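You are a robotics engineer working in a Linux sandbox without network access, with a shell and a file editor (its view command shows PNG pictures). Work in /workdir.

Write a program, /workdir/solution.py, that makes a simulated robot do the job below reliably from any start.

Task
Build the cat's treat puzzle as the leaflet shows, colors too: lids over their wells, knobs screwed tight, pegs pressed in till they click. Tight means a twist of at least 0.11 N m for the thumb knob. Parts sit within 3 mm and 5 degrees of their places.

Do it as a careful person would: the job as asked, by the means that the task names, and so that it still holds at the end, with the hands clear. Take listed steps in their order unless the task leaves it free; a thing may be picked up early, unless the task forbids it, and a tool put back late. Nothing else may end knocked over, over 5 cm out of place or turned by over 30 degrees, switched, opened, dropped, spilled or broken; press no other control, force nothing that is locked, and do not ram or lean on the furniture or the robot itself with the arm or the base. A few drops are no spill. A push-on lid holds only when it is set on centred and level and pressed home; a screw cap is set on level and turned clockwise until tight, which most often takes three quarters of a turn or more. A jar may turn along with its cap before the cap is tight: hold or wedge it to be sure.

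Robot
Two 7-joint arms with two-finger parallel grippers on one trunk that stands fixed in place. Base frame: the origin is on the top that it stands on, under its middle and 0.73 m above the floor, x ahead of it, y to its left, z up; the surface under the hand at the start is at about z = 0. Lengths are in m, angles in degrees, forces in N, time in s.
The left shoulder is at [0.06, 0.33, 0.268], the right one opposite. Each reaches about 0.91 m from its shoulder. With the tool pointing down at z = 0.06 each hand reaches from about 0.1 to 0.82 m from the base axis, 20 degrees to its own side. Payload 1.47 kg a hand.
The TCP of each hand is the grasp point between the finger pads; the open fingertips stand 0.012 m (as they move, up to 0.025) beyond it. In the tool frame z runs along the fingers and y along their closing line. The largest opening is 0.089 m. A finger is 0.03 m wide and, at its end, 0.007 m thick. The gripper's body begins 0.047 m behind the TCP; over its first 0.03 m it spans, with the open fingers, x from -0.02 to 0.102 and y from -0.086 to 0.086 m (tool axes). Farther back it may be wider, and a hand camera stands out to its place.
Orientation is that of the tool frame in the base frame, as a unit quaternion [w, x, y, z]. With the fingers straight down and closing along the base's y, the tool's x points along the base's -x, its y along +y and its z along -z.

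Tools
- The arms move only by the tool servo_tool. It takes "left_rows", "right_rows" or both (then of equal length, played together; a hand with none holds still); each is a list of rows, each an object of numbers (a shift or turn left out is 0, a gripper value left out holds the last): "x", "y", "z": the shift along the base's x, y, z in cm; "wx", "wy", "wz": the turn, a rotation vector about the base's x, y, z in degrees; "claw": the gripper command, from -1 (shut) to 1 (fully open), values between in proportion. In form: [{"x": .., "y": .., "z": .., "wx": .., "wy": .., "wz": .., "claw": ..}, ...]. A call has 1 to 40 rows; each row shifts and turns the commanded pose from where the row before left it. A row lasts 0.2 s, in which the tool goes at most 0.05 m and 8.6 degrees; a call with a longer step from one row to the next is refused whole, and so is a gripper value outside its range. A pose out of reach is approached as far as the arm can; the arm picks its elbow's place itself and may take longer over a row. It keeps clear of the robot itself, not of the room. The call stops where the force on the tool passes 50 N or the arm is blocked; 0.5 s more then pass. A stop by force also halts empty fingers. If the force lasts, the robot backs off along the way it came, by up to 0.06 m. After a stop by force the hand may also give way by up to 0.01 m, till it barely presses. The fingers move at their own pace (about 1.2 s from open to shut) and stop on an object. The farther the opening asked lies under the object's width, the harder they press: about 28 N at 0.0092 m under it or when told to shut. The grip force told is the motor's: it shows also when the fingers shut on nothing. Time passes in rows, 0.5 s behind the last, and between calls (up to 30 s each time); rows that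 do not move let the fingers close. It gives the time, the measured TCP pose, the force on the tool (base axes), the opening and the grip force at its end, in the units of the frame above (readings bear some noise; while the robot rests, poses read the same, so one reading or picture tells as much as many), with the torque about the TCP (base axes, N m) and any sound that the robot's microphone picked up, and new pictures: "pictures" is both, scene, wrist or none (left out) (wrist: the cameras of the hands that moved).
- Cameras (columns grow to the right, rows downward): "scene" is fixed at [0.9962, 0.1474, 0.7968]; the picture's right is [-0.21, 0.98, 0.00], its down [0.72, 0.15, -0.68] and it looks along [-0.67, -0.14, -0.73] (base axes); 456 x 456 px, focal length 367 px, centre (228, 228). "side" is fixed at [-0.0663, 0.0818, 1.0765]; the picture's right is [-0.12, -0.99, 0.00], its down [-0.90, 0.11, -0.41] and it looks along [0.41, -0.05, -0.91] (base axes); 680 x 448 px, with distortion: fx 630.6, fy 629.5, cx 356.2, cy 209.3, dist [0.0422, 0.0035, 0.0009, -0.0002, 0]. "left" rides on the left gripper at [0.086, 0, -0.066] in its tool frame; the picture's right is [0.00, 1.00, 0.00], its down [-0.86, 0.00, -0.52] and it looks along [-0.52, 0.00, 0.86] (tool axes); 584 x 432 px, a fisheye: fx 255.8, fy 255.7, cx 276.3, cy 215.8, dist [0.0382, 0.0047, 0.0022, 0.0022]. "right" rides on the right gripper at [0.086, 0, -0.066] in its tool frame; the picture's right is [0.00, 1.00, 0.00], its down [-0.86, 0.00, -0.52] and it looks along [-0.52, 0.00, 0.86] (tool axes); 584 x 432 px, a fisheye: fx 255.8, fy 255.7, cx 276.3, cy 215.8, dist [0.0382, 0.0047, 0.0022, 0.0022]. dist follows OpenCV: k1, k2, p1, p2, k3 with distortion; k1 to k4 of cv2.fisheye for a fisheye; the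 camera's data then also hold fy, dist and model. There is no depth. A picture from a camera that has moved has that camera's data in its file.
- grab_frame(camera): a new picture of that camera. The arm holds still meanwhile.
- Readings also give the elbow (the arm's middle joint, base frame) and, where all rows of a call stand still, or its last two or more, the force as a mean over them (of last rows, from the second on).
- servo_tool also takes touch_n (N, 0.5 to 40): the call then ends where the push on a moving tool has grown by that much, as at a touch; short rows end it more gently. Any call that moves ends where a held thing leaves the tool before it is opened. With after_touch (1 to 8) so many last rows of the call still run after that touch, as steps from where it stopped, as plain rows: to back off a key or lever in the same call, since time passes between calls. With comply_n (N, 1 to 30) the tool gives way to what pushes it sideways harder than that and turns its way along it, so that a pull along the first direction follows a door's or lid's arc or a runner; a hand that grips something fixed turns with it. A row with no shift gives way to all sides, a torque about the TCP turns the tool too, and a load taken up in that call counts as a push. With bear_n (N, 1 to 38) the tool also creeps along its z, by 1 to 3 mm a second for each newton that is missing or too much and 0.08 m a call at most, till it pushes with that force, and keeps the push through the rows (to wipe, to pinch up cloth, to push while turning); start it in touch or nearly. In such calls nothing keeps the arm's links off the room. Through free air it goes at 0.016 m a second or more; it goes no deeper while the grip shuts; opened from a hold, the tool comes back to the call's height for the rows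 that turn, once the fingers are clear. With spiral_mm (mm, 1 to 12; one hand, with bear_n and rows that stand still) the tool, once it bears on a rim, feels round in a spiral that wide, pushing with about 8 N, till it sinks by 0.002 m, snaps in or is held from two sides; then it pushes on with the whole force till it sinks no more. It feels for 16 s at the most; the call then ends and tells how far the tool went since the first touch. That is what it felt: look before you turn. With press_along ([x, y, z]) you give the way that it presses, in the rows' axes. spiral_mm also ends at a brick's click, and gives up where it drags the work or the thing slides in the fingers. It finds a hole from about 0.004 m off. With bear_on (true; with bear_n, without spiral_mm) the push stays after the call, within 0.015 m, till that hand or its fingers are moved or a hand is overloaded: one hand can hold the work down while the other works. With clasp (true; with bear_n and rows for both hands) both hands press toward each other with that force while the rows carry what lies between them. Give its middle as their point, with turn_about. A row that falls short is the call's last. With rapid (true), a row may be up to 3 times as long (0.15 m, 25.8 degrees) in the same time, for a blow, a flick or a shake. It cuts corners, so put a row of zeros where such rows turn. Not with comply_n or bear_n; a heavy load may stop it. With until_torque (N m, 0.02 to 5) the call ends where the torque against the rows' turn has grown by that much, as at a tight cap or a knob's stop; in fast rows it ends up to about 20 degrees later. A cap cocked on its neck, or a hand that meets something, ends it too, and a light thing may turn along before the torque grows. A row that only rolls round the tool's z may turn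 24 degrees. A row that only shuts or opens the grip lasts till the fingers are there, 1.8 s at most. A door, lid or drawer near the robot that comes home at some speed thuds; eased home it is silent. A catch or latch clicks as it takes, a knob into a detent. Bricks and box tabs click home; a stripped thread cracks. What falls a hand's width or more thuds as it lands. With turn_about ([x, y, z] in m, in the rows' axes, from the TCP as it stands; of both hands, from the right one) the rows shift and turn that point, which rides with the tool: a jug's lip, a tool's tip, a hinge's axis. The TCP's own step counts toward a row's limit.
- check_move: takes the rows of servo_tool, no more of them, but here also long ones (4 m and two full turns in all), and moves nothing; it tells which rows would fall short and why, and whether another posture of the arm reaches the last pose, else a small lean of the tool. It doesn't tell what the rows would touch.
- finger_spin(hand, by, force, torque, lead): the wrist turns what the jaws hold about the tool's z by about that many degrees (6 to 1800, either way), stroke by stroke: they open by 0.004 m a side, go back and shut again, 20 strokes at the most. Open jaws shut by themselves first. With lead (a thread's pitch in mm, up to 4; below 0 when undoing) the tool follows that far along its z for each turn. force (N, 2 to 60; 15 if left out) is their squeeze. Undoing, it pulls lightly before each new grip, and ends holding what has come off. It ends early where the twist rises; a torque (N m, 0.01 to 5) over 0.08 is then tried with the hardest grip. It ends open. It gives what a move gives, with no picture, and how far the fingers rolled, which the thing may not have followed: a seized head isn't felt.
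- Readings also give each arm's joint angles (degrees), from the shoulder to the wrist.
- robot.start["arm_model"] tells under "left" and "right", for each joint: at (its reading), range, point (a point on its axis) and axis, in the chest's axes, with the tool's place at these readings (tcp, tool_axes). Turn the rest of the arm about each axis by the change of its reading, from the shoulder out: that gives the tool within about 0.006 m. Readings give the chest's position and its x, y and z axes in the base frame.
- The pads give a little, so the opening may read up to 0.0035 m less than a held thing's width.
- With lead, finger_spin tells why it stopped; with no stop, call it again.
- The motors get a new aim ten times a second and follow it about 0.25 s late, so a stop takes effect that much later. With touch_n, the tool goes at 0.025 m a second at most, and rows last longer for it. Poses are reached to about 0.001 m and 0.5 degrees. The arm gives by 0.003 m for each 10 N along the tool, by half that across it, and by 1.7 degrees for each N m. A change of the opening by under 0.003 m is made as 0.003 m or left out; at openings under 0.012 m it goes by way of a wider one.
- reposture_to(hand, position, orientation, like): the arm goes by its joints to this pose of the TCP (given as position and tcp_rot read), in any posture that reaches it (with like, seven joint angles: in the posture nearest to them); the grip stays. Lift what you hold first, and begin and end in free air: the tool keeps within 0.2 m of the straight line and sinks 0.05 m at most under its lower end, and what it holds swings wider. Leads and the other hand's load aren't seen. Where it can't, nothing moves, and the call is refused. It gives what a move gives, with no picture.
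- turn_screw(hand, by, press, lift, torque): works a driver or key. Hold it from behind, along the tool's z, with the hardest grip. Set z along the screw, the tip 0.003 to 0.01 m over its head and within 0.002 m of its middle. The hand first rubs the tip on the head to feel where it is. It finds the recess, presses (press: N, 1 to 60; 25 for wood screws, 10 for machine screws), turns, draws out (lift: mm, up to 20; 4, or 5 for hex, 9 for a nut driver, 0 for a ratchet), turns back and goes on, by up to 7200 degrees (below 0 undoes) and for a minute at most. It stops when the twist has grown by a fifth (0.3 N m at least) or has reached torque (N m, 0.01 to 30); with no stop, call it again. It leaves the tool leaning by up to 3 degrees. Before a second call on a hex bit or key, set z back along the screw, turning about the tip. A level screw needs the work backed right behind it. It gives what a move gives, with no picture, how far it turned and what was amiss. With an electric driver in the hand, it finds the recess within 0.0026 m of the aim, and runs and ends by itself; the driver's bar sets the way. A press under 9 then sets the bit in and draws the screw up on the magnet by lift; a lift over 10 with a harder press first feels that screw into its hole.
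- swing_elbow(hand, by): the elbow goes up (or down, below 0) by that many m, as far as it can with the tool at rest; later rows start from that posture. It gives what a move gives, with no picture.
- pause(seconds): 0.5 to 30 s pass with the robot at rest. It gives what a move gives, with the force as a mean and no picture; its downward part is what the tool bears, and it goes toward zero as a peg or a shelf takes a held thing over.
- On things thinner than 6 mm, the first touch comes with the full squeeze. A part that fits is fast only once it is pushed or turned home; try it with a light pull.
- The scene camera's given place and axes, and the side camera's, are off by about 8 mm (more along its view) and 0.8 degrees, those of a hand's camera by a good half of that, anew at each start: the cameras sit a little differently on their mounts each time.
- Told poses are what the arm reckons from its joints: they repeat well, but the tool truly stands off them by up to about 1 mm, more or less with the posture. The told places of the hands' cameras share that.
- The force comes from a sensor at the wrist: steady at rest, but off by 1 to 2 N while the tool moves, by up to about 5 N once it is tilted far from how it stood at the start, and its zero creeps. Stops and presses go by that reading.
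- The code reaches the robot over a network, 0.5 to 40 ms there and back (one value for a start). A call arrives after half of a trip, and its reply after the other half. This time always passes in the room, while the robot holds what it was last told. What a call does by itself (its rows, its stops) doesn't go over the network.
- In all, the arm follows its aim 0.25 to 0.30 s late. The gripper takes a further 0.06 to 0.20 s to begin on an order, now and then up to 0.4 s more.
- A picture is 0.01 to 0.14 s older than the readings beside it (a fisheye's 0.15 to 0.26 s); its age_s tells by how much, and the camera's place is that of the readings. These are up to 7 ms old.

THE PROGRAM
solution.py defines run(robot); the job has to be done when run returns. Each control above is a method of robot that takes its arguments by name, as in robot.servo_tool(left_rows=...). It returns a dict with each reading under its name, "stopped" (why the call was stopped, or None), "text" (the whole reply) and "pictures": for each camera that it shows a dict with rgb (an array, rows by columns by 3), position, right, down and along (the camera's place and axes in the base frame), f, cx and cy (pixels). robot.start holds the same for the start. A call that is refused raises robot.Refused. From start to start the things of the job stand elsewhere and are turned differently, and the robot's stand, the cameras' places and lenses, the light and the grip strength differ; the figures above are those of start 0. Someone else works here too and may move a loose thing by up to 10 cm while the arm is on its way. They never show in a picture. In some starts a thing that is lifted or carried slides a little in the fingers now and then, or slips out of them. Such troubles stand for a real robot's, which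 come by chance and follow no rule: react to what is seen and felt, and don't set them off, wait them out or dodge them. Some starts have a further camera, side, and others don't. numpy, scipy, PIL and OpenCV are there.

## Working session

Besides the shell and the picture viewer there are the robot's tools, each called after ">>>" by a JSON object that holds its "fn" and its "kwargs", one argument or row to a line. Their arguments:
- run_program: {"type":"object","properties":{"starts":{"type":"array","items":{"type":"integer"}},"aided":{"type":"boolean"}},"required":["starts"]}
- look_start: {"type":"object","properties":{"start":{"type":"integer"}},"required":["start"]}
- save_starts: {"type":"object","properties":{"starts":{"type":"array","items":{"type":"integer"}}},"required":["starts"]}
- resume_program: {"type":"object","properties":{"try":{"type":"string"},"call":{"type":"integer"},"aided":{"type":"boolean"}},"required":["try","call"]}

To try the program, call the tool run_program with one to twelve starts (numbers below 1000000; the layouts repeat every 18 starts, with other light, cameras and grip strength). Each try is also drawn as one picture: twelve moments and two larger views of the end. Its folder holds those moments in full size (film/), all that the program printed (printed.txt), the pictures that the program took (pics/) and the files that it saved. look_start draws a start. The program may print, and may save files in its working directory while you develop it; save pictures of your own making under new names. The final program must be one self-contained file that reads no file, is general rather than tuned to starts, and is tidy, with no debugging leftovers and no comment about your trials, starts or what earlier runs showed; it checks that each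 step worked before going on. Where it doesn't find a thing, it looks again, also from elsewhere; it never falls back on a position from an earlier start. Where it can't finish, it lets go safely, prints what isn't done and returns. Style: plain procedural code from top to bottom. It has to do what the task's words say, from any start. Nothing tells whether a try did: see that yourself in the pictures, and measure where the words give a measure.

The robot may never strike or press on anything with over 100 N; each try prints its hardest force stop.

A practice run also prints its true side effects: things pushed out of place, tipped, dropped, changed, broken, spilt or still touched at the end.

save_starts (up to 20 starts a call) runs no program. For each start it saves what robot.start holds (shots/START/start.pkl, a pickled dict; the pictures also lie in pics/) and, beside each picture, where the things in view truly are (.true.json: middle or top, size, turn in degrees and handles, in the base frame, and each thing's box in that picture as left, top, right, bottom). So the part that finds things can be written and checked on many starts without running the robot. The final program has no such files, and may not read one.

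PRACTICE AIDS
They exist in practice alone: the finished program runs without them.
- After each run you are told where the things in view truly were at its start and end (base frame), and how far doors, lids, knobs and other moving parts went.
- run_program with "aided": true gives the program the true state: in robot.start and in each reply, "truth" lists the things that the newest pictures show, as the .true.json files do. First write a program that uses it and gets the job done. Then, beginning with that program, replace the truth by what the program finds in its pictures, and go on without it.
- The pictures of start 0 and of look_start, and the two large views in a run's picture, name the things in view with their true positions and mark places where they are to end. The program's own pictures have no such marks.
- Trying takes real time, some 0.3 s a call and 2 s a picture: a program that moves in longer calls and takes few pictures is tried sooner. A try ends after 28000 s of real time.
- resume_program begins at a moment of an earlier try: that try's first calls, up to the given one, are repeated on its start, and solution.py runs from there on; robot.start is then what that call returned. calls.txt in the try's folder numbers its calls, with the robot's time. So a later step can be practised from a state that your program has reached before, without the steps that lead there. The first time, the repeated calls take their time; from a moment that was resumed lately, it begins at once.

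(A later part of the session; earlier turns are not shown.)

```bash
cd /workdir/w && cat src/60_grasp.py
```

```text
# ---------------------------------------------------------------- choosing a grasp
# A grasp is the tool's pose in the part's frame. It serves to "build" the part in, to "pass" it to
# the other hand, or only to "move" it to where a better one is possible.

def grasp_at(rotation, tip, width, use, cost):
    return {"pose": (tip - rotation[:, 2] * fingertip(width), rotation), "width": width, "use": use, "cost": cost}


def grasps_from_above(shape):
    for yaws, tip, width, cost in shape["holds"]:
        for yaw in yaws:
            for higher in (0.0, 0.002, 0.004):
                yield grasp_at(pointing(yaw), tip + higher * UP, width, "build", cost + 100 * higher)
            for pitch, aside in ((20, 0), (-20, 0), (35, 0), (-35, 0), (0, 0.011), (0, -0.011)):
                rotation = pointing(yaw, pitch)
                higher = 0.015 * abs(np.sin(np.radians(pitch)))
                yield grasp_at(rotation, tip + higher * UP + aside * rotation[:, 0], width, "move",
                               cost + 1.5 + abs(pitch) / 100)


def grasps_when_lying(shape, down):
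    """Grasps across the part and from end to end; down is the vertical in the part's frame."""
    length, width = shape["height"], shape["width"]
    is_round = shape["solids"][0][2]
    yaw = heading(down) if is_round else 90 * np.round(heading(down) / 90)
    for roll, end in itertools.product((0, 15, -15, 30, -30) if is_round else (0,), (1, -1)):
        inward = turn(0, 0, yaw + roll)[:, 0]
        across = np.array([-end * UP, np.cross(inward, -end * UP), inward]).T
        lengthwise = np.array([np.cross(end * UP, inward), end * UP, inward]).T
        for reach in (0.007, 0.005, 0.003):
            cost = abs(roll) / 60 + 80 * (0.007 - reach)
            for k, waist in enumerate(shape["waists"]):
                yield grasp_at(across, waist * UP + reach * inward, width, "pass", cost + 0.1 * k + 0.1 * (end < 0))
            for share, pitch in itertools.product((0.15, 0.4, 0.65, 0.9), (0, 20, -20)):
                tip = share * length * UP + (reach - 0.005 * bool(pitch)) * inward
                yield grasp_at(across @ turn(0, pitch, 0), tip, width, "move", cost + 1.5 + abs(share - 0.5))
            for aside in (0, 0.006, -0.006, 0.011, -0.011) if length < 0.07 else ():
                tip = length / 2 * UP + reach * inward + aside * lengthwise[:, 0]
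                yield grasp_at(lengthwise, tip, length, "move", cost + 1.5 + 20 * abs(aside))


def grasps_of(part):
    shape, down = KINDS[part["kind"]], -part["pose"][1][2]
    return sorted(grasps_from_above(shape) if down[2] < -0.7 else grasps_when_lying(shape, down),
                  key=lambda grasp: grasp["cost"])


def room_to_grasp(tool, width, gap, floors, bodies):
    """The least room that the hand has on its way in and while its fingers shut."""
    opened = placed(tool, hand_points(min(width + 2 * gap, FULL_OPENING)))
    shut = placed(tool, hand_points(width))
    room = min(clearance(shut, floors, 0.01) + FLOOR_CREDIT, clearance(shut, bodies, 0.01))
    for back in (0.0, 0.02, 0.04, STAND_OFF):
        if room > 0:
            points = opened - back * tool[1][:, 2]
            room = min(room, clearance(points, floors, 0.01) + FLOOR_CREDIT, clearance(points, bodies, 0.01))
    return room


def best_grasp(hand, part, step, near_to=None):
    """The best grasp that is clear and in reach, with its opening and its whole cost, or None."""
    floors, bodies = ground(), surroundings(hand, part)[3:]
    own = solids_of(part)
    best = None
    for grasp in grasps_of(part):
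        if best is not None and grasp["cost"] > best["cost"]:
            break
        tool = chained(part["pose"], grasp["pose"])
        if tool[1][2, 2] > -0.7 or near_to is not None and np.trace(tool[1].T @ near_to[1]) < 2.7:
            continue
        for gap in (0.006, 0.003):
            opening = min(grasp["width"] + 2 * gap, FULL_OPENING)
            room = room_to_grasp(tool, grasp["width"], gap, floors, bodies)
            if clearance(placed(tool, hand_points(opening)), own, 0.002) < 0.002:
                continue
            cost = grasp["cost"] + 200 * max(0.0, 0.006 - room) + 80 * (0.006 - gap)
            if room < LEAST_ROOM or best is not None and cost > best["cost"]:
                continue
            posture = min(posture_room(hand, tool), posture_room(hand, backed(tool, STAND_OFF)))
            cost += effort(hand, tool) / 600 + 0.03 * max(0.0, 15 - posture)
            if posture < 4 or best is not None and cost > best["cost"]:
                continue
            if grasp["use"] == "build" and len(KINDS[part["kind"]]["turns"]) < 3:
                if not seatings(hand, dict(part, grip=inverse(grasp["pose"])), step, opening):
                    continue
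            best = dict(grasp, opening=opening, cost=cost, room=room)
    return best


def seatings(hand, part, step, opening):
    """The turns of the part in its seat at which the hand is clear and in reach, the best first."""
    bodies = surroundings(hand, part)[3:]
    options = []
    for yaw in KINDS[part["kind"]]["turns"]:
        seat = chained(step["seat"], (np.zeros(3), turn(0, 0, yaw)))
        tool = chained(chained(state["base"], seat), inverse(part["grip"]))
        room = clearance(placed(tool, hand_points(min(opening, FULL_OPENING))), bodies, 0.012)
        posture = posture_room(hand, tool)
        if room > 0.003 and posture > 6:
            options.append((effort(hand, tool) / 300 + 100 * (0.012 - room) + 0.02 * max(0.0, 30 - posture), seat))
    return [seat for _, seat in sorted(options, key=lambda option: option[0])]


# ---------------------------------------------------------------- picking up and putting down

def follow(hand):
    """Keeps the held part's pose up with its hand's."""
    part = state["held"][hand]
    part["pose"] = chained(tool_pose(hand), part["grip"])
    return part


def holding(hand):
    """Whether the hand still holds its part. One that has slipped out counts as missing, last seen there."""
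    if hand in state["held"] and opening_of(hand) < follow(hand)["width"] - 0.006:
        part = state["held"].pop(hand)
        state["last seen"] = middle_of(part)
        forget(part)
    return hand in state["held"]


def let_go(hand, gap=0.004):
    """Opens the fingers and draws the hand back."""
    part = follow(hand)
    del state["held"][hand]
    set_opening(hand, part["width"] + 2 * gap)
    move(hand, backed(tool_pose(hand), STAND_OFF), step=0.015)


def close_on(hand, part, grasp):
    """Goes in along the fingers, by touch, and shuts them; tells whether the part is between them."""
    tool = chained(part["pose"], grasp["pose"])
    away = (tool[0] - tool_pose(hand)[0]) @ tool[1][:, 2]
    settle(hand, backed(tool, away))
    if move(hand, tool, step=0.005, touch_n=TOUCH):
        move(hand, backed(tool_pose(hand), 0.001))
    if near(hand, tool, 0.0045, 3):
        set_opening(hand, 0)
        if -0.005 < opening_of(hand) - grasp["width"] < 0.004:
            part.update(grip=chained(inverse(tool_pose(hand)), part["pose"]), width=grasp["width"])
            part["grip"][0][1] = inverse(grasp["pose"])[0][1]
            state["held"][hand] = part
            return True
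        set_opening(hand, grasp["opening"])
    move(hand, backed(tool_pose(hand), STAND_OFF), step=0.015)
    return False


def confirmed(part, views):
    """Measures the part anew; if it is not there, it is doubted and looked for in the last picture."""
    fit = best_fit(part, views)
    middle = middle_of(fit)
    level = resting(part["kind"], levelled(fit), np.r_[middle[:2], floor_under(middle)])
    level = fitted(dict(part, pose=level), views, slack=LEVEL_SLACK)
    if level["score"] > fit["score"] - (0.06 if len(leans_at(middle)) == 1 else 0.01):
        fit = level
    there = min(fit["scores"]) > 0.7 * LEAST_SCORE and fit["score"] > LEAST_SCORE
    if there:
        part["pose"] = fit["pose"]
    notice(views[-1], but=part)
    part["doubted"] = not there
    if not there:
        state["last seen"] = middle_of(part)
        take_stock(views[-1:], fallen=True)
    return there


def pick(hand, part, step, grasp):
    """Measures the part from two sides and takes it; gives the grasp that holds it, or None."""
    tool = backed(chained(part["pose"], grasp["pose"]), STAND_OFF)
    first = look_at(hand, middle_of(part), 0.15 + KINDS[part["kind"]]["height"] / 2, ignored=[part], apart_from=tool)
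    if first is None or not confirmed(part, [first]):
        return None
    grasp = best_grasp(hand, part, step)
    if grasp is None:
        return None
    tool = backed(chained(part["pose"], grasp["pose"]), STAND_OFF)
    if not travel(hand, tool, grasp["opening"]) or not confirmed(part, [first, shoot(hand)]):
        return None
    grasp = best_grasp(hand, part, step, near_to=tool)
    if grasp is None:
        return None
    if abs(grasp["opening"] - opening_of(hand)) > 0.002:
        set_opening(hand, grasp["opening"])
    if not close_on(hand, part, grasp):
        return None
    on_base = floor_under(middle_of(part)) > state["base"][0][2] - 0.005
    if move(hand, shifted(tool_pose(hand), 0.025 * UP), step=0.008, **({"touch_n": TOUCH} if on_base else {})):
        if holding(hand):
            let_go(hand)
    return grasp if holding(hand) else None


def free_places(hand):
    """Poses of the hand at which its part rests on a free stretch of the mat, well within reach, the best first."""
    part = follow(hand)
    shape, rotation = KINDS[part["kind"]], levelled(part)
    points, bodies = hand_points(min(part["width"] + 0.008, FULL_OPENING)), surroundings(hand)[2:]
    places = []
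    for x, y in itertools.product(np.arange(-0.10, 0.05, 0.02), np.arange(-0.34, 0.35, 0.02)):
        spot = placed(state["board"], (x, y, 0))
        if all(np.linalg.norm((spot - shoulder)[:2]) > SHOULDER_ROOM for shoulder in state["shoulder"].values()):
            for yaw in (0, 45, -45, 90, -90):
                pose = resting(part["kind"], turn(0, 0, yaw) @ rotation, spot)
                free = clearance(placed(pose, shape["outline"]), bodies, 0.05)
                if free > 0.015:
                    places.append((np.linalg.norm(spot - middle_of(part)) + abs(yaw) / 900 - 10 * free,
                                   chained(pose, inverse(part["grip"]))))
    for _, tool in sorted(places, key=lambda place: place[0]):
        if clearance(placed(tool, points), bodies, 0.01) >= 0.01 and posture_room(hand, tool) > 10:
            yield tool


def put_down(hand):
    """Sets the held part on a free stretch of the mat, by touch."""
    for tool in itertools.islice(free_places(hand), 3):
        arrived = travel(hand, shifted(tool, 0.015 * UP))
        if not holding(hand):
            return
        if arrived:
            break
    move(hand, shifted(tool_pose(hand), -0.2 * UP), step=0.004, touch_n=TOUCH)
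    if holding(hand):
        let_go(hand)


# ---------------------------------------------------------------- from hand to hand

def measure_grip(hand, view):
    """Measures how the part sits between the fingers, slid or not; tells whether the picture shows it there."""
    part, tool = follow(hand), view["hands"][hand][0]
    yaw_slack = 10 if part["kind"] in ("lid", "drum") else 0.3

    def fit_for(slide, swing, swing_slack):
        pivot = np.array([0, 0, fingertip(part["width"]) - 0.008])
        slip = (pivot + slide * UP - turn(0, swing, 0) @ pivot, turn(0, swing, 0))
        guess = dict(part, pose=chained(tool, chained(slip, part["grip"])), twins=[part])
        return fitted_across(guess, view, tool[1], (0.003, 0.001, 0.3, swing_slack, yaw_slack))

    steady = fit_for(0, 0, 0.3)
    slips = [fit_for(slide, swing, 10) for slide in (0, 0.005, 0.010) for swing in (0, 15, -15, 35, -35)]
    best = max([steady] + slips, key=lambda fit: fit["score"] + 0.12 * (fit is steady))
    if best["score"] < LEAST_SCORE:
        return best["score"] > 0.6 * LEAST_SCORE
    pose, moved = best["pose"], middle_of(best) - middle_of(part)
    if np.linalg.norm(turn_between(part["pose"][1], pose[1])) < 5 or best is steady:
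        sight = middle_of(best) - view["pose"][0]
        slide = moved - sight * (moved @ tool[1][:, 0]) / (sight @ tool[1][:, 0])
        pose = shifted(pose, slide - moved if slide[2] < -0.002 else -moved / 2)
    part.update(pose=pose, grip=chained(inverse(tool), pose))
    return True


def taking_grasp(part):
    """The grasp from above, with the camera on the side away from the hand that holds the part."""
    yaws, tip, width, _ = KINDS[part["kind"]]["holds"][0]
    away = part["grip"][1][2]
    yaw = heading(-away) if len(yaws) > 4 else min(yaws, key=lambda yaw: -pointing(yaw)[:, 0] @ away)
    return dict(grasp_at(pointing(yaw), np.array(tip), width, "build", 0), opening=width + 0.014)


def meetings(giver, grasp):
    """Poses of the giving hand at which both hands meet in a V, low over the mat, the best first."""
    taker, part = OTHER[giver], follow(giver)
    holds = {giver: inverse(part["grip"]), taker: grasp["pose"]}
    first, second = (holds[hand][1][:, 2] for hand in (giver, taker))
    up, over = -unit(first + second), unit(first - second)
    bodies = ground() + obstacles()
    for z, y, x, (yaw, lean) in itertools.product(np.arange(0.07, 0.21, 0.02), (0.28, 0.32, 0.24), (0.02, -0.02),
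                                                  ((-15, 10), (-25, 0), (0, 20))):
        toward = turn(0, 0, yaw * SIDE[taker]) @ state["board"][1][:, 1] * SIDE[taker]
        hinge = np.cross(toward, UP)
        rotation = turn(lean * hinge) @ np.array([hinge, toward, UP]).T @ np.array([np.cross(over, up), over, up])
        pose = (placed(state["board"], (x, SIDE[giver] * y, z)) - rotation @ KINDS[part["kind"]]["middle"], rotation)
        tools = [(hand, backed(chained(pose, holds[hand]), back)) for hand in HANDS for back in (0, STAND_OFF)]
        if (all(clearance(placed(tool, hand_points(grasp["opening"])), bodies, 0.015) >= 0.015 for _, tool in tools)
                and all(posture_room(hand, tool) > 12 for hand, tool in tools)):
            yield chained(pose, holds[giver])


def hand_over(giver):
    """Passes the held part to the other hand, head first; tells whether that one has it."""
    taker, part = OTHER[giver], state["held"][giver]
    grasp = taking_grasp(part)
    for tool in itertools.islice(meetings(giver, grasp), 3):
        arrived = travel(giver, tool)
        if not holding(giver):
            return False
        if not (arrived and measure_grip(giver, shoot(giver))):
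            continue
        grasp = taking_grasp(part)
        if travel(taker, backed(chained(part["pose"], grasp["pose"]), STAND_OFF), grasp["opening"]):
            fit = fitted_across(part, shoot(taker), tool_pose(taker)[1])
            if holding(giver) and fit["score"] > LEAST_SCORE:
                grip = part["grip"]
                part["pose"] = fit["pose"]
                if close_on(taker, part, grasp):
                    del state["held"][giver]
                    set_opening(giver, part["width"] + 0.016)
                    move(giver, backed(tool_pose(giver), STAND_OFF), step=0.015)
                    park(giver)
                    return holding(taker)
                part["grip"] = grip
        park(taker)
        if not holding(giver):
            return False
    return False
```

```bash
cd /workdir/w && cat src/70_build.py; cat dev_log.py; cat mk.sh ed.py
```

```text
# ---------------------------------------------------------------- building in

def set_base(pose):
    state["base"] = pose
    for part in state["parts"]:
        if "seat" in part:
            part["pose"] = chained(pose, part["seat"])


def measure_base(views):
    """Measures the base anew where enough of it shows; tells whether it is where it should be."""
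    rims, usable = rims_of(BASE), [open_pixels(view, parts=state["parts"]) for view in views]
    stiffness = np.array([300, 300, 2e3, 3e3, 3e3, 60])
    pose, edges = fit_rims(views, state["base"], rims, usable, (6, 4, 3, 2), stiffness)
    shown = sum((sampled(mask, pixels_of(view, placed(pose, rims[0]))) > 0.99).sum()
                for view, mask in zip(views, usable))
    matched = sum(len(found[0]) for found in edges)
    agreed = matched >= max(LEAST_EDGES, 0.3 * shown) and np.linalg.norm(pose[0] - state["base"][0]) < 0.006
    if agreed:
        set_base(pose)
    return agreed or shown < 3 * LEAST_EDGES


def find_base_again(hand):
    """Looks for the base from high up, after it has been moved."""
    position, yaw = state["base"][0], heading(state["base"][1][:, 0])
    view = look_at(hand, position, 0.3, pitches=(-20,))
    if view is not None:
        before = state["base"]
        set_base(match_plate(view, BASE, position, 0.12, yaw + np.arange(-30, 31, 2), [position[2]])[0])
        if not measure_base([view]):
            set_base(before)


def seat_pose(hand, seat):
    """The tool's pose that puts the held part in the seat."""
    return chained(chained(state["base"], seat), inverse(state["held"][hand]["grip"]))


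def line_up(hand, step):
    """Brings the part just over its seat, by the camera; gives the seat with the part's turn in it, or None."""
    part, tried = follow(hand), []
    for _ in range(5):
        seats = [seat for seat in seatings(hand, part, step, part["width"] + 0.008)
                 if all(np.trace(seat[1].T @ other[1]) < 2.5 for other in tried)]
        if not seats:
            return None
        over = (step["engage"] + HOVER) * UP
        seat = next((seat for seat in seats if near(hand, shifted(seat_pose(hand, seat), over), 0.03, 6)), seats[0])
        hover = shifted(seat_pose(hand, seat), over)
        if near(hand, hover, 0.015, 6):
            settle(hand, hover)
        arrived = near(hand, hover) or travel(hand, hover)
        if not holding(hand):
            return None
        view = shoot(hand)
        if not (arrived and measure_grip(hand, view)):
            tried.append(seat)
        elif not measure_base([view]):
            find_base_again(hand)
        elif near(hand, shifted(seat_pose(hand, seat), over), 0.004, 4):
            settle(hand, shifted(seat_pose(hand, seat), (step["engage"] + 0.003) * UP))
            return seat
        if not holding(hand):
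            return None
    return None


def height_over(hand, goal):
    return tool_pose(hand)[0][2] - goal[0][2]


def lower_in(hand, seat, step):
    """Lowers the part by touch, feeling round for the way in where it meets a rim; tells whether it is in."""
    goal, halfway = seat_pose(hand, seat), (step["stop"] + step["engage"]) / 2
    move(hand, shifted(tool_pose(hand), -(height_over(hand, goal) + 0.004) * UP), step=0.003, touch_n=TOUCH)
    if holding(hand) and height_over(hand, goal) > step["stop"] + 0.0015:
        push(hand, SEATING_FORCE)
    if holding(hand) and halfway < height_over(hand, goal) < step["engage"] + 0.01:
        play(hand, [{}] * 5, bear_n=SEATING_FORCE, press_along=[0, 0, -1], spiral_mm=4)
    return holding(hand) and height_over(hand, goal) < halfway + 0.001


def screw_tight(hand):
    """Turns the held knob till it is tight; tells whether it ran down its whole thread before that."""
    thread, rolled = 360 * (THREAD_START - KNOB_SEAT) / KNOB_LEAD, 0.0
    while rolled < 2 * thread:
        reply = command("finger_spin", hand=hand, by=900, lead=1000 * KNOB_LEAD, torque=KNOB_TORQUE)
        rolled += max(reply["fingers rolled"], 100)
        if reply["stopped"]:
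            return "torque" in reply["stopped"] and rolled > 0.7 * thread
    return False


def press_home(hand, part):
    """Presses on the head of a peg in its hole with the shut fingertips; tells whether it has clicked."""
    rotation = pointing(heading(-tool_pose(hand)[1][:, 0]))
    for _ in range(3):
        if "snap" in state["heard"]:
            break
        home = (placed(part["pose"], (0, 0, KINDS[part["kind"]]["height"])) + fingertip(0) * UP, rotation)
        set_opening(hand, 0)
        settle(hand, shifted(home, (TENON + 0.002) * UP))
        if move(hand, home, step=0.003, touch_n=TOUCH):
            push(hand, CLICK_FORCE)
        move(hand, shifted(home, 0.04 * UP), step=0.01)
        set_opening(hand, part["width"] + 0.03)
        measure_base([shoot(hand)])
    return "snap" in state["heard"]


def sits_right(hand, part):
    """Looks at the part from two sides; tells whether it is in its seat. If not, its pose is as seen."""
    views = [shoot(hand)]
    for _ in range(2):
        view = look_at(hand, middle_of(part), 0.15 + KINDS[part["kind"]]["height"] / 2, ignored=[part],
                       apart_from=tool_pose(hand))
        views += [] if view is None else [view]
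        measure_base(views)
        level, free = fitted(part, views, slack=LEVEL_SLACK), best_fit(part, views)
        yaw = turn_between(part["pose"][1], level["pose"][1])[2] * (len(KINDS[part["kind"]]["turns"]) < 3)
        if level["score"] > max(0.8 * LEAST_SCORE, free["score"] - 0.12) and apart(level, part) < 0.003 and abs(yaw) < 4:
            return True
    part.update(pose=free["pose"], doubted=free["score"] < LEAST_SCORE)
    return False


def set_in(hand, step):
    """Builds the held part in; tells whether it is in its seat, and fast where it should be."""
    part = state["held"][hand]
    for _ in range(3):
        seat = line_up(hand, step)
        if seat is None:
            return False
        state["heard"] = ""
        if lower_in(hand, seat, step):
            break
        if not holding(hand):
            return False
        move(hand, shifted(tool_pose(hand), HOVER * UP), step=0.005)
    else:
        return False
    fast = screw_tight(hand) if part["kind"] == "knob" else "peg" not in part["kind"]
    let_go(hand)
    part.update(seat=seat, pose=chained(state["base"], seat))
    if "peg" in part["kind"] and press_home(hand, part) or sits_right(hand, part) and fast:
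        return True
    del part["seat"]
    state["last seen"] = middle_of(part)
    return False


# ---------------------------------------------------------------- the job

def all_known():
    return all(missing(kind, colour) <= 0 for kind in KINDS for colour in KINDS[kind]["colours"])


def search():
    """Looks for missing parts, beginning where one was last seen, and keeps high till they are found."""
    for hand in HANDS:
        move(hand, shifted(tool_pose(hand), UP * max(0.0, 0.17 - tool_pose(hand)[0][2])), step=0.02)
    state["surveyed"] = False
    spots = [placed(state["board"], (x, y, 0)) for x in (-0.11, 0.11) for y in np.arange(-0.4, 0.41, 0.2)]
    last = np.r_[state["last seen"][:2], floor_under(state["last seen"])]
    views = []
    for spot in [last, last] + sorted(spots, key=lambda spot: np.linalg.norm(spot - last)):
        hand = "left" if spot[1] > 0 else "right"
        park(OTHER[hand])
        view = look_at(hand, spot, 0.25, pitches=(-25, -10), apart_from=tool_pose(hand) if spot is last else None)
        if view is not None:
            views = views[-1:] + [view]
            take_stock(views, fallen=True)
        if all_known():
            break
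    state["surveyed"] = True


def choice_for(part, step):
    """The part with the hand and the grasp for it, or None."""
    sideways = placed(inverse(state["board"]), middle_of(part))[1]
    for hand in sorted(HANDS, key=lambda hand: -SIDE[hand] * sideways):
        grasp = best_grasp(hand, part, step)
        if grasp is not None:
            return part, hand, grasp
    return None


def easiest(step):
    """The part to take for this step, with the hand and the grasp, or None. One on the base goes first."""
    parts = [part for part in loose_parts(step["kind"], step["colour"]) if not part.get("doubted")]
    choices = [choice for choice in (choice_for(part, step) for part in parts) if choice is not None]
    return min(choices, key=lambda choice: choice[2]["cost"] - 1000 * floor_under(middle_of(choice[0])), default=None)


def build(step):
    """Finds, takes and sets in the part for one step; tells whether it is in."""
    for _ in range(ATTEMPTS):
        if not all_known():
            search()
        choice = easiest(step)
        if choice is None:
            return False
        part, hand, grasp = choice
        park(OTHER[hand])
        grasp = pick(hand, part, step, grasp)
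        if grasp is None:
            continue
        if grasp["use"] == "pass" and hand_over(hand):
            hand = OTHER[hand]
            grasp["use"] = "build"
        if grasp["use"] == "build" and set_in(hand, step):
            return True
        if holding(hand):
            put_down(hand)
    return False


def run(robot):
    begin(robot)
    if not (find_base([as_view(hand, robot.start["pictures"][hand]) for hand in HANDS]) and survey()):
        print("Nothing is done: the puzzle base was not found.")
        return
    plan = read_leaflet("right")
    for step in steps_for(*plan):
        if not build(step):
            print("Not done:", step["kind"])
    for hand in HANDS:
        park(hand)

# ---- development logging
import pickle,time,traceback
np.set_printoptions(precision=4,suppress=True,linewidth=200)
LOG=open('log.txt','w');DEPTH=[0];NCALL=[0];VIEWS=[];TRUTH=[None]
def L(*a):
    LOG.write(f"{NCALL[0]:4d} {state['reading']['time']:6.1f} "+'  '*DEPTH[0]+' '.join(str(x) for x in a)+'\n');LOG.flush()
def brief(x):
    if isinstance(x,dict):
        if 'rgb' in x: return f"view{x.get('n')}"
        if 'use' in x: return f"<{x['use']} w{x['width']} c{x['cost']:.2f} room{x.get('room',0)*1000:.1f} op{x.get('opening',0):.3f}>"
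        if 'engage' in x: return f"<step {x['kind']} {x['colour']} {x['seat'][0]}>"
        if 'kind' in x: return f"<{x['colour']} {x['kind']} {middle_of(x)} tilt{tilt_of(x['pose'][1][:,2]):.1f} yaw{heading(x['pose'][1][:,0]):.1f}>"
    if isinstance(x,tuple) and len(x)==2 and getattr(x[1],'shape',0)==(3,3): return f"[{x[0]} tilt{180-tilt_of(x[1][:,2]):.1f} yaw{heading(-x[1][:,0]):.1f}]"
    if isinstance(x,(list,tuple)): return '('+','.join(brief(y) for y in x)+')'
    return str(x)
def logged(name,after=None):
    f=globals()[name]
    def g(*a,**k):
        t=time.process_time();L('>',name,brief(a));DEPTH[0]+=1
        try: r=f(*a,**k)
        finally: DEPTH[0]-=1
        L('<',name,brief(r),f'cpu{time.process_time()-t:.1f}',after(*a) if after else '');return r
    globals()[name]=g
def brieflog(name,after):
    f=globals()[name]
    def g(*a,**k):
        r=f(*a,**k);s=after(r,*a,**k)
        if s: L(name,s)
        return r
    globals()[name]=g
_command=command
def command(name,**a):
    r=_command(name,**a);NCALL[0]+=1
    h=a.get('hand') or ('left' if 'left_rows' in a else 'right')
    extra=[l for l in r['text'].split('\n') if not l.startswith(('left_','right_','time','chest','truth','stops so far')) and 'joints allow' not in l]
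    if 'truth' in r: TRUTH[0]=r['truth']
    o={k:v for k,v in a.items() if 'rows' not in k}
    if name not in('grab_frame','pause','check_move') and (o or r['stopped'] or len(extra)>0):
        L('*',name,h,o,tool_pose(h)[0],'F',reading(h,'contact_force'),'w',opening_of(h),' / '.join(extra)[:420].replace('the force on the tool changed by as much as was asked; the commanded pose now lies on the row\'s line, as far along as the tool got','TOUCH'))
    return r
_shoot=shoot
def shoot(hand):
    v=_shoot(hand);v['n']=len(VIEWS);VIEWS.append(0)
    d={k:x for k,x in v.items() if k!='rgb'};d['truth']=TRUTH[0];d['call']=NCALL[0];d['rgb']=cv2.imencode('.png',v['rgb'])[1]
    pickle.dump((d,{k:x for k,x in state.items() if k not in('robot','reading')}),open(f"view{v['n']}.pkl",'wb'));L('shoot',hand,v['n']);return v
def gripinfo(h,*a):
    p=state['held'].get(h)
    if p is None: return ''
    return f"grip {p['grip'][0]*1000} axis {p['grip'][1][:,2]} x {p['grip'][1][:,0]}"
for n in('build','pick','hand_over','put_down','set_in','line_up','lower_in','search','read_leaflet','survey','screw_tight','press_home','sits_right','find_base_again'): logged(n)
logged('close_on',gripinfo)
brieflog('measure_grip',lambda r,h,v:f"{r} {gripinfo(h)}")
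brieflog('measure_base',lambda r,v:f"{r} {state['base'][0]} {turn_between(np.eye(3),state['base'][1]).round(2)}")
brieflog('best_grasp',lambda r,h,p,*a,**k:f"{h} {brief(p)} {brief(r)} "+(brief(chained(p['pose'],r['pose'])) if r else ''))
brieflog('confirmed',lambda r,p,v:f"{r} {brief(p)}")
brieflog('travel',lambda r,h,g,*a:(f"ODD {h} {reading(h,'joint angles')} {easy_joints(h,g)}" if effort(h,g)>45 else '') if r else f"SHORT {h} {brief(g)} {brief(tool_pose(h))} {reading(h,'joint angles')}")
brieflog('height_over',lambda r,h,g:f'{r*1000:.1f}')
logged('push')
_play=play
def play(h,rows,**o):
    r=_play(h,rows,**o)
    if sys._getframe(1).f_code.co_name=='push': L('p',tool_pose(h)[0],reading(h,'contact_force'))
    return r
_fitted=fitted
def fitted(part,views,*a,**k):
    r=_fitted(part,views,*a,**k);c=sys._getframe(1).f_code.co_name
    if c in('fitted_across','sits_right','confirmed') or c=='<genexpr>' and sys._getframe(3).f_code.co_name in('confirmed','sits_right'):
        L('fit',c,np.round(r['scores'],2),'moved',((middle_of(r)-middle_of(part))*1000).round(1),turn_between(part['pose'][1],r['pose'][1]).round(1))
    return r
import sys
_fit_rims=fit_rims
def fit_rims(views,pose,rims,usable,*a):
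    r=_fit_rims(views,pose,rims,usable,*a)
    L('rims',[len(e[0]) for e in r[1]],'of',[int((sampled(m,pixels_of(v,placed(r[0],rims[0])))>.99).sum()) for v,m in zip(views,usable)]);return r
_forget=forget
def forget(p): L('FORGET',brief(p));_forget(p)
_take_stock=take_stock
def take_stock(views,fallen=False):
    before=list(state['parts']);_take_stock(views,fallen)
    for p in state['parts']:
        if not any(p is q for q in before): L('FOUND',brief(p),round(p['score'],2))
        if p.get('doubted'): L('DOUBTED',brief(p))
_run=run
def run(robot):
    try: _run(robot)
    except Exception: L(traceback.format_exc());print(traceback.format_exc())
#!/bin/bash
cd /workdir/w; cat src/*.py $@ > ../solution.py; python3 -m py_compile ../solution.py; rm -rf ../__pycache__
import re
def sub(f,a,b,c=1):
    s=open('src/'+f).read();assert a in s,(f,a);open('src/'+f,'w').write(s.replace(a,b) if c==0 else s.replace(a,b,c))
def redef(f,name,new):
    s=open('src/'+f).read();m=re.search(r'^def '+name+r'\(.*?\n(?=\n\n|\Z)',s,re.S|re.M);assert m,(f,name)
    s=s[:m.start()]+(new.strip('\n')+'\n'+s[m.end():] if new else s[m.end()+2:])
    open('src/'+f,'w').write(s)
```

```bash
cd /workdir/w && cat lib.py sets.py dev_res.py dev_r8.py ev.sh lg.sh; ls ../runs | tail -20; ls ../runs/013_start1 | head -30; free -g; nproc; df -h /workdir
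```

```text
import glob,os,pickle,json,time,types
_d=os.path.dirname(os.path.abspath(__file__))
exec(''.join(open(f).read() for f in sorted(glob.glob(_d+'/src/*.py'))))
from mont import mont
np.set_printoptions(precision=4,suppress=True,linewidth=200)
def fake(s):
    st=pickle.load(open(f'{_d}/../shots/{s}/start.pkl','rb'))
    state.update(robot=types.SimpleNamespace(start=st),reading=st,mount={h:np.zeros(6) for h in HANDS},chest=(np.array(st['chest position']),np.array(st['chest axes']).T))
    begin(state['robot'])
    return st
def truth(s):
    T={}
    for f in sorted(glob.glob(f'{_d}/../shots/{s}/pics/*.true.json')):
        for t in json.load(open(f))['things']: T[(t['name'],tuple(t['centre']))]=t
    return list(T.values())
def ortho(v,x0,x1,y0,y1,z,res,grid=None):
    X,Y=np.meshgrid(np.arange(x1,x0,-res),np.arange(y1,y0,-res),indexing='ij')
    uv=pixels_of(v,np.stack([X,Y,X*0+z],-1)).astype(np.float32)
    im=cv2.remap(v['rgb'],uv[...,0],uv[...,1],cv2.INTER_CUBIC)
    if grid:
        n=int(round(grid/res));im[::n,::4]=(255,0,0);im[::4,::n]=(255,0,0)
    return im
def old(d):
    h=d[1];q=Rotation.from_matrix(d[3][1]).as_quat()
    state['reading']={h+'_position':d[3][0],h+'_tcp_rot':[q[3],*q[:3]],h+'_width':d[4]}
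    return as_view(h,d[2])
def draw(im,v,P,col=(0,255,0),sc=1,off=(0,0),line=False):
    uv=(pixels_of(v,P)-off+0.5)*sc-0.5
    if line: cv2.polylines(im,[np.round(uv*16).astype(np.int32)],True,col,1,cv2.LINE_AA,4)
    else:
        for u in uv: cv2.circle(im,tuple(int(a) for a in np.round(u*16)),12,col,-1,cv2.LINE_AA,4)
def tri(obs):
    A=np.zeros((3,3));b=np.zeros(3)
    for v,uv in obs:
        d=rays_of(v,np.array(uv,float));M=np.eye(3)-np.outer(d,d);A+=M;b+=M@v['pose'][0]
    return np.linalg.solve(A,b)
def crop(v,P,half=55,sc=3):
    u=np.round(pixels_of(v,np.array(P))).astype(int);im=cv2.copyMakeBorder(v['rgb'],200,200,200,200,0)[u[1]+200-half:u[1]+200+half,u[0]+200-half:u[0]+200+half]
    return cv2.resize(im,None,fx=sc,fy=sc,interpolation=cv2.INTER_CUBIC),u-half
NAMES={'treat cup':'cup','swivel lid':'lid','forked post':'post','tipping drum':'drum','tall peg':'tall peg','short peg':'short peg','thumb knob':'knob'}
def true_pose(t):
    k=NAMES[t['name']];c=np.array(t['centre'])
    if 'peg' in k: R=turn(0,0,t['yaw'])@turn(t['tilt'],0,0)
    else: R=turn(0,0,t['yaw']+180*(k=='lid'))
    off=np.array([0.0165 if k=='lid' else 0,0,KINDS[k]['height']/2])
    return c-R@off,R

def outline(im,v,part,sc=1,off=(0,0),col=(0,255,0)):
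    K=KINDS[part['kind']];p=part['pose']
    for c,P in K['pieces']:
        W=placed(p,P);h=cv2.convexHull(pixels_of(v,W).astype(np.float32),returnPoints=False)[:,0];W=W[h]
        W=np.vstack([np.linspace(a,b,5,endpoint=False) for a,b in zip(W,np.roll(W,-1,0))]);draw(im,v,W,col,sc,off,True)
    for c,r in K['holes']: draw(im,v,placed(p,ring(r)+c),(255,0,255),sc,off,True)
def shown(v,part,half=65,sc=2):
    im,off=crop(v,middle_of(part),half,sc);outline(im,v,part,sc,off);return im
def versus(part,T):
    c=middle_of(part);t=min([t for t in T if NAMES.get(t['name'])==part['kind']],key=lambda t:np.linalg.norm(c-t['centre']))
    R=part['pose'][1]
    if 'peg' in part['kind']: dy=wrapped(heading(R[:,2])-t['yaw']-90,180);dt=abs(tilt_of(R[:,2])-90)-abs(t['tilt']-90)
    else: dy=0 if part['kind'] in('cup','knob') else wrapped(heading(R[:,0])-t['yaw']-180*(part['kind']=='lid'),360 if part['kind']=='lid' else 180);dt=tilt_of(R[:,2])-t['tilt']
    return f"{part['kind']:9s} {part['colour']:6s} at {np.array(t['centre'])} err {((c-t['centre'])*1000).round(1)} yaw {dy:.1f} tilt {dt:.1f} score {part.get('score',0):.2f} cover {part.get('cover',0):.2f}"
def load_survey(s):
    fake(s);V,st=pickle.load(open(f'{_d}/../runs/008_start{s}/survey.pkl','rb'));state.update(st);return V

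def loadview(run,n,start=None):
    import re
    d,st=pickle.load(open(f'{_d}/../runs/{run}/view{n}.pkl','rb'))
    if 'robot' not in state: fake(int(re.search(r'start(\d+)',run).group(1))%18 if start is None else start)
    state.update(st);d['rgb']=cv2.imdecode(d['rgb'],1);return d
def save(im,name='v.png'): cv2.imwrite(_d+'/'+name,im[...,::-1])
def asat(v):
    state['reading']=dict(state['reading'])
    for h in HANDS:
        q=Rotation.from_matrix(v['hands'][h][0][1]).as_quat()
        state['reading'].update({h+'_position':v['hands'][h][0][0],h+'_tcp_rot':[q[3],*q[:3]],h+'_width':v['hands'][h][1]})
from lib import *
import re
RUNS=['011_start0']+[f'013_start{s}' for s in (1,2,4,5,6,8,10,12)]
def pairs(run,kind=None):
    """(view numbers) used in each confirmed / sits_right call"""
    out=[];cur=[];k=None
    for l in open(f'../runs/{run}/log.txt'):
        if '> pick' in l or '> sits_right' in l:
            cur=[];k=re.search(r'<\w+ ([a-z ]+?) \[',l).group(1);mid=np.array(re.search(r'\[(.*?)\]',l).group(1).split(),float);what='pick' if 'pick' in l else 'sit'
        elif ' shoot ' in l and k: cur.append(int(l.split()[-1]))
        elif k and ('< pick' in l or '< sits_right' in l):
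            if len(cur)>=2 and (kind is None or kind in k): out.append((what,k,mid,cur[:2]))
            k=None
    return out
def true_part(v,kind,mid):
    c=[t for t in v['truth'] if NAMES.get(t['name'])==kind]
    if not c: return None,None
    t=min(c,key=lambda t:np.linalg.norm(mid-t['centre']))
    p=min([p for p in state['parts'] if p['kind']==kind],key=lambda p:np.linalg.norm(middle_of(p)-t['centre']))
    return p,t
def restore(robot,run,n):
    begin(robot) if 'arm_model' in robot.start else None
    d,st=pickle.load(open(f'/workdir/runs/{run}/view{n}.pkl','rb'))
    state.update(st);state['robot']=robot;state['reading']=robot.start
def show(r): L(' | '.join(l for l in r['text'].split('\n') if not any(k in l for k in('elbow','joint angles','chest'))), [k for k in r if not k.startswith(('left','right','chest'))])
def run(robot):
  try:
    state['robot']=robot;state['reading']=robot.start
    restore(robot,'013_start8',43)
    if 'arm_model' not in robot.start:
        robot.start['arm_model']=pickle.load(open('/workdir/shots/8/start.pkl','rb'))['arm_model']
    cup=[p for p in state['parts'] if p['colour']=='red'][0]
    cup['pose']=(np.array([0.26,0.2458,0.0091]),turn(0,0,35.8))
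    ax=np.array([0.3415,0.0001,-0.9399]);x=np.array([-0.9073,0.261,-0.3296])
    cup.update(grip=(np.array([-10.3456,0,50.551])/1000,np.array([x,np.cross(ax,x),ax]).T),width=0.042);state['held']['left']=cup
    def play2(hand,rows,**o):
        for k in range(0,len(rows),2):
            r=_command('servo_tool',**{hand+'_rows':rows[k:k+2]},pictures='scene',**o)
            d=[t for t in r['truth'] if 'drum' in t['name']]
            t=tool_pose(hand)
            L(t[0],round(heading(-t[1][:,0])),reading(hand,'contact_force'),[(q['centre'],q['tilt']) for q in d],round(clearance(placed(t,hand_points(opening_of(hand))),solids_of([p for p in state['parts'] if p['kind']=='drum'][0]),0.2),3),reading(hand,'joint angles'))
            if r['stopped']: return r['stopped']
    globals()['play']=play2
    put_down('left')
    look_at('left',middle_of(cup),0.169,ignored=[cup],apart_from=backed((np.array([0.3435,0.2512,0.0554]),pointing(5.8)),0.06))
  except Exception: print(traceback.format_exc())
#!/bin/bash
# notable events
for r in "$@"; do echo "== $r"; grep -n -E "> build|> put_down|> search|FORGET|DOUBTED|SHORT|False|< pick None|< line_up None|find_base_again|spiral|heard: [^s]|left the tool|passed its limit|blocked|Traceback|Error" ../runs/$r/log.txt | sed -E "s/stops so far: [0-9]+, the hardest at [0-9]+ N( \/ )?//; s/ +/ /g; s/, 'press_along': \[0, 0, -1\]//; s/\* servo_tool//; s/cpu[0-9.]+//" | awk '/> build/{b=$0;next}{if(b)print substr(b,1,60);b="";print "   " substr($0,1,150)}'; done
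#!/bin/bash
# lg.sh run from to
sed -n "$2,$3p" ../runs/$1/log.txt | grep -v -E '\{\} .*w [0-9.]+ stops so far: [0-9]+, the hardest at [0-9]+ N$' | sed -E 's/stops so far: [0-9]+, the hardest at [0-9]+ N( \/ )?//; s/ +/ /g' | cut -c1-${4:-230}
008_start4
008_start6
009_start0
010_start0
011_start0
011_start1
012_start0
013_start1
013_start10
013_start11
013_start12
013_start2
013_start3
013_start4
013_start5
013_start6
013_start7
013_start8
013_start9
014_start8
calls.txt
film
film.png
log.txt
pics
printed.txt
solution.py
view0.pkl
view1.pkl
view10.pkl
view100.pkl
view101.pkl
view102.pkl
view103.pkl
view104.pkl
view105.pkl
view106.pkl
view107.pkl
view108.pkl
view109.pkl
view11.pkl
view12.pkl
view13.pkl
view14.pkl
view15.pkl
view16.pkl
view17.pkl
view18.pkl
view19.pkl
view2.pkl
               total        used        free      shared  buff/cache   available
Mem:               3           0           3           0           0           3
Swap:              0           0           0
2
Filesystem      Size  Used Avail Use% Mounted on
/dev/vda        252G  3.3G   78G   4% /
```

View /workdir/start0/pics/000_side.png

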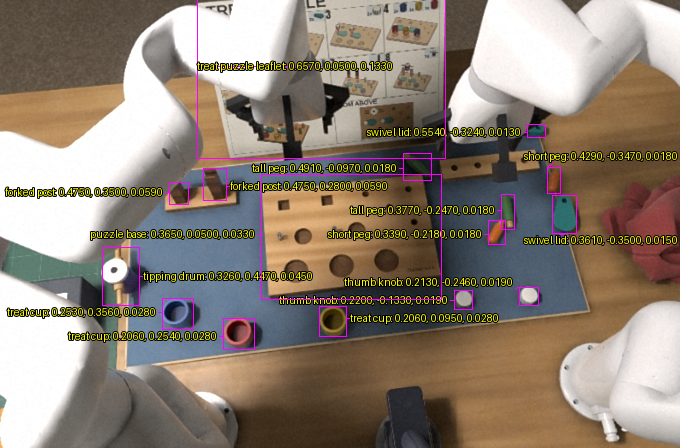

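```bash
cd /workdir/w && cp -r src src_v2 && grep -n -E "left the tool|FORGET" ../runs/013_start*/log.txt | sed -E 's/ +/ /g' | cut -c1-260; python3 - <<'E'
import pickle
st=pickle.load(open('/workdir/shots/8/start.pkl','rb'))
print([k for k in st])
print(st['arm_model']['left']['range'])
E
```

```text
../runs/013_start10/log.txt:803: 468 1083.7 FORGET <orange short peg [ 0.3513 -0.0812 0.047 ] tilt0.8 yaw148.1>
../runs/013_start10/log.txt:1035: 590 1297.5 * servo_tool left {} [ 0.3225 -0.1578 0.1342] F [-0.5 0.3 -0.7] w 0.0 stopped in row 9 (left hand): the held thing left the tool; the commanded pose is now the measured one
../runs/013_start10/log.txt:1037: 590 1297.5 FORGET <green tall peg [ 0.319 -0.1633 0.0967] tilt10.0 yaw121.5>
../runs/013_start2/log.txt:524: 285 776.1 FORGET <orange short peg [ 0.3586 -0.2774 0.0191] tilt90.0 yaw-31.5>
../runs/013_start2/log.txt:572: 310 827.7 * servo_tool left {} [ 0.408 -0.1503 0.1218] F [-0.1 -0.6 -0.5] w 0.0 stopped in row 6 (left hand): the held thing left the tool; the commanded pose is now the measured one
../runs/013_start2/log.txt:574: 310 827.7 FORGET <orange short peg [ 0.4047 -0.1587 0.0932] tilt19.8 yaw146.2>
../runs/013_start2/log.txt:875: 497 1140.0 FORGET <green tall peg [0.4394 0.0063 0.0557] tilt4.5 yaw-151.4>
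../runs/013_start4/log.txt:135: 100 161.0 * servo_tool right {} [ 0.531 -0.3695 0.0566] F [-0.5 -0.7 -0.3] w 0.026 stopped in row 5 (right hand): the held thing left the tool; the commanded pose is now the measured one
../runs/013_start4/log.txt:136: 100 161.0 FORGET <teal lid [ 0.5388 -0.3553 0.0382] tilt15.5 yaw47.7>
../runs/013_start4/log.txt:1059: 644 1385.9 FORGET <green tall peg [ 0.3697 -0.0701 0.0555] tilt0.0 yaw149.7>
../runs/013_start4/log.txt:1148: 707 1493.4 FORGET <green tall peg [ 0.3715 -0.0674 0.0609] tilt0.3 yaw1.7>
../runs/013_start4/log.txt:1189: 733 1544.2 * servo_tool right {} [ 0.3707 -0.2618 0.0886] F [-1.5 -2.1 -1.3] w 0.0 stopped in row 21 (right hand): the held thing left the tool; the commanded pose is now the measured one
../runs/013_start4/log.txt:1191: 733 1544.2 FORGET <green tall peg [ 0.372 -0.2457 0.0786] tilt51.9 yaw-174.2>
../runs/013_start6/log.txt:340: 204 623.0 FORGET <red cup [0.2182 0.0382 0.0279] tilt1.2 yaw14.1>
../runs/013_start6/log.txt:434: 255 727.8 FORGET <yellow cup [ 0.2712 -0.1137 0.1109] tilt0.1 yaw9.7>
../runs/013_start8/log.txt:351: 208 680.2 FORGET <white drum [0.3862 0.3305 0.0441] tilt0.5 yaw109.8>
../runs/013_start8/log.txt:539: 298 837.7 FORGET <green tall peg [ 0.5541 -0.2292 0.0156] tilt104.4 yaw57.5>
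../runs/013_start8/log.txt:935: 504 1202.1 FORGET <brown post [0.4746 0.2787 0.0586] tilt1.0 yaw87.7>
../runs/013_start8/log.txt:999: 527 1239.5 FORGET <brown post [0.4741 0.4032 0.0196] tilt91.1 yaw-98.3>
../runs/013_start8/log.txt:1007: 532 1247.6 FORGET <white drum [0.45 0.2608 0.038 ] tilt83.1 yaw67.2>
../runs/013_start8/log.txt:1025: 538 1260.2 FORGET <brown post [0.4868 0.276 0.0591] tilt0.1 yaw122.0>
../runs/013_start8/log.txt:1084: 596 1379.4 FORGET <white drum [0.4409 0.2513 0.0305] tilt89.6 yaw20.5>
../runs/013_start8/log.txt:1111: 612 1408.3 FORGET <white drum [0.4492 0.248 0.0328] tilt90.1 yaw-128.2>
../runs/013_start8/log.txt:1128: 624 1428.2 FORGET <white drum [0.4498 0.2484 0.0363] tilt88.9 yaw72.8>
../runs/013_start8/log.txt:1334: 722 1603.8 FORGET <white drum [0.4321 0.1192 0.0969] tilt3.1 yaw-75.3>
../runs/013_start8/log.txt:1469: 783 1716.3 FORGET <white drum [0.4315 0.1183 0.0919] tilt3.8 yaw-87.3>
../runs/013_start8/log.txt:1593: 834 1815.5 FORGET <white drum [0.4269 0.1203 0.0916] tilt1.0 yaw-109.8>
['stopped', 'text', 'time', 'left_position', 'left_tcp_rot', 'left_contact_force', 'left_ft_torque', 'left_width', 'left_grip_force', 'left_joint angles', 'left_elbow', 'right_position', 'right_tcp_rot', 'right_contact_force', 'right_ft_torque', 'right_width', 'right_grip_force', 'right_joint angles', 'right_elbow', 'chest position', 'chest axes', 'pictures', 'arm_model']
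[[-175.0, 175.0], [-116.0, 118.0], [-175.0, 175.0], [-3.0, 181.0], [-175.0, 175.0], [-95.0, 178.0], [-175.0, 175.0]]
```

```bash
cd /workdir/w && cat t43.py t46.py t42.py | cut -c1-220; cat ../runs/013_start1/printed.txt | head; tail -3 ../runs/013_start1/calls.txt; ls ../runs/013_start1/pics | wc -l; du -sh ../runs/013_start1
```

```text
from lib import *
import sys
run=sys.argv[1];kind=sys.argv[2];ims=[];lab=[]
for n in map(int,sys.argv[3].split(',')):
    v=loadview(run,n);asat(v);im=np.ascontiguousarray(cv2.resize(v['rgb'],None,fx=1.15,fy=1.15))
    for p in state['parts']:
        if kind in p['kind']:
            outline(im,v,p,1.15)
            print(n,p['kind'],middle_of(p),'share',share_seen(v,p),'dist',np.linalg.norm(middle_of(p)-v['pose'][0]).round(3),'score',fitted(p,[v],(4,2),(0.002,0.002,0.001,3,3,5))['score'],[(t['centre'],t['yaw'],t['tilt']
    ims.append(im);lab.append(n)
mont(ims,2,'v.png',1,lab)
from lib import *
import sys
ims=[];lab=[]
for a in sys.argv[2:]:
    run,ns=a.split(':')
    for n in map(int,ns.split(',')):
        v=loadview(run,n);asat(v)
        ps=[p for p in state['parts'] if p['kind']==sys.argv[1] and not any(p is q for q in state['held'].values())]
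        p=min(ps,key=lambda p:np.linalg.norm(middle_of(p)-v['pose'][0]-0.2*v['pose'][1][:,2]))
        print(run,n,middle_of(p),round(heading(p['pose'][1][:,0])),[(t['centre'],t['yaw'],t['tilt']) for t in v['truth'] if NAMES.get(t['name'])==p['kind']])
        ims+=[crop(v,middle_of(p),80,2.1)[0],shown(v,p,80,2.1)];lab+=[n,'']
mont(ims,4,'v.png',1,lab)
from lib import *
import sys
for run in sys.argv[1:]:
    n=0;out=[]
    while os.path.exists(f'../runs/{run}/view{n}.pkl'):
        v=loadview(run,n);asat(v)
        for h in list(state['held']):
            if h!=v['hand']: continue
            p=follow(h);T=v['truth'] or []
            c=[t for t in T if NAMES.get(t['name'])==p['kind']]
            if not c: continue
            t=min(c,key=lambda t:np.linalg.norm(middle_of(p)-t['centre']))
            R=v['hands'][h][0][1]
            d=R.T@(np.array(t['centre'])-middle_of(p))*1000
            dt=t.get('tilt',0)-tilt_of(p['pose'][1][:,2])
            out.append(f"{n}{h[0]}:{p['kind'][:4]} {d[0]:.1f},{d[1]:.1f},{d[2]:.1f}"+(f" {dt:.0f}d" if abs(dt)>1.5 else ''))
        n+=1
    print(run,' | '.join(out))
641 1413.0 s grab_frame
642 1417.3 s servo_tool
643 1421.2 s reposture_to
228
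87M	../runs/013_start1
```

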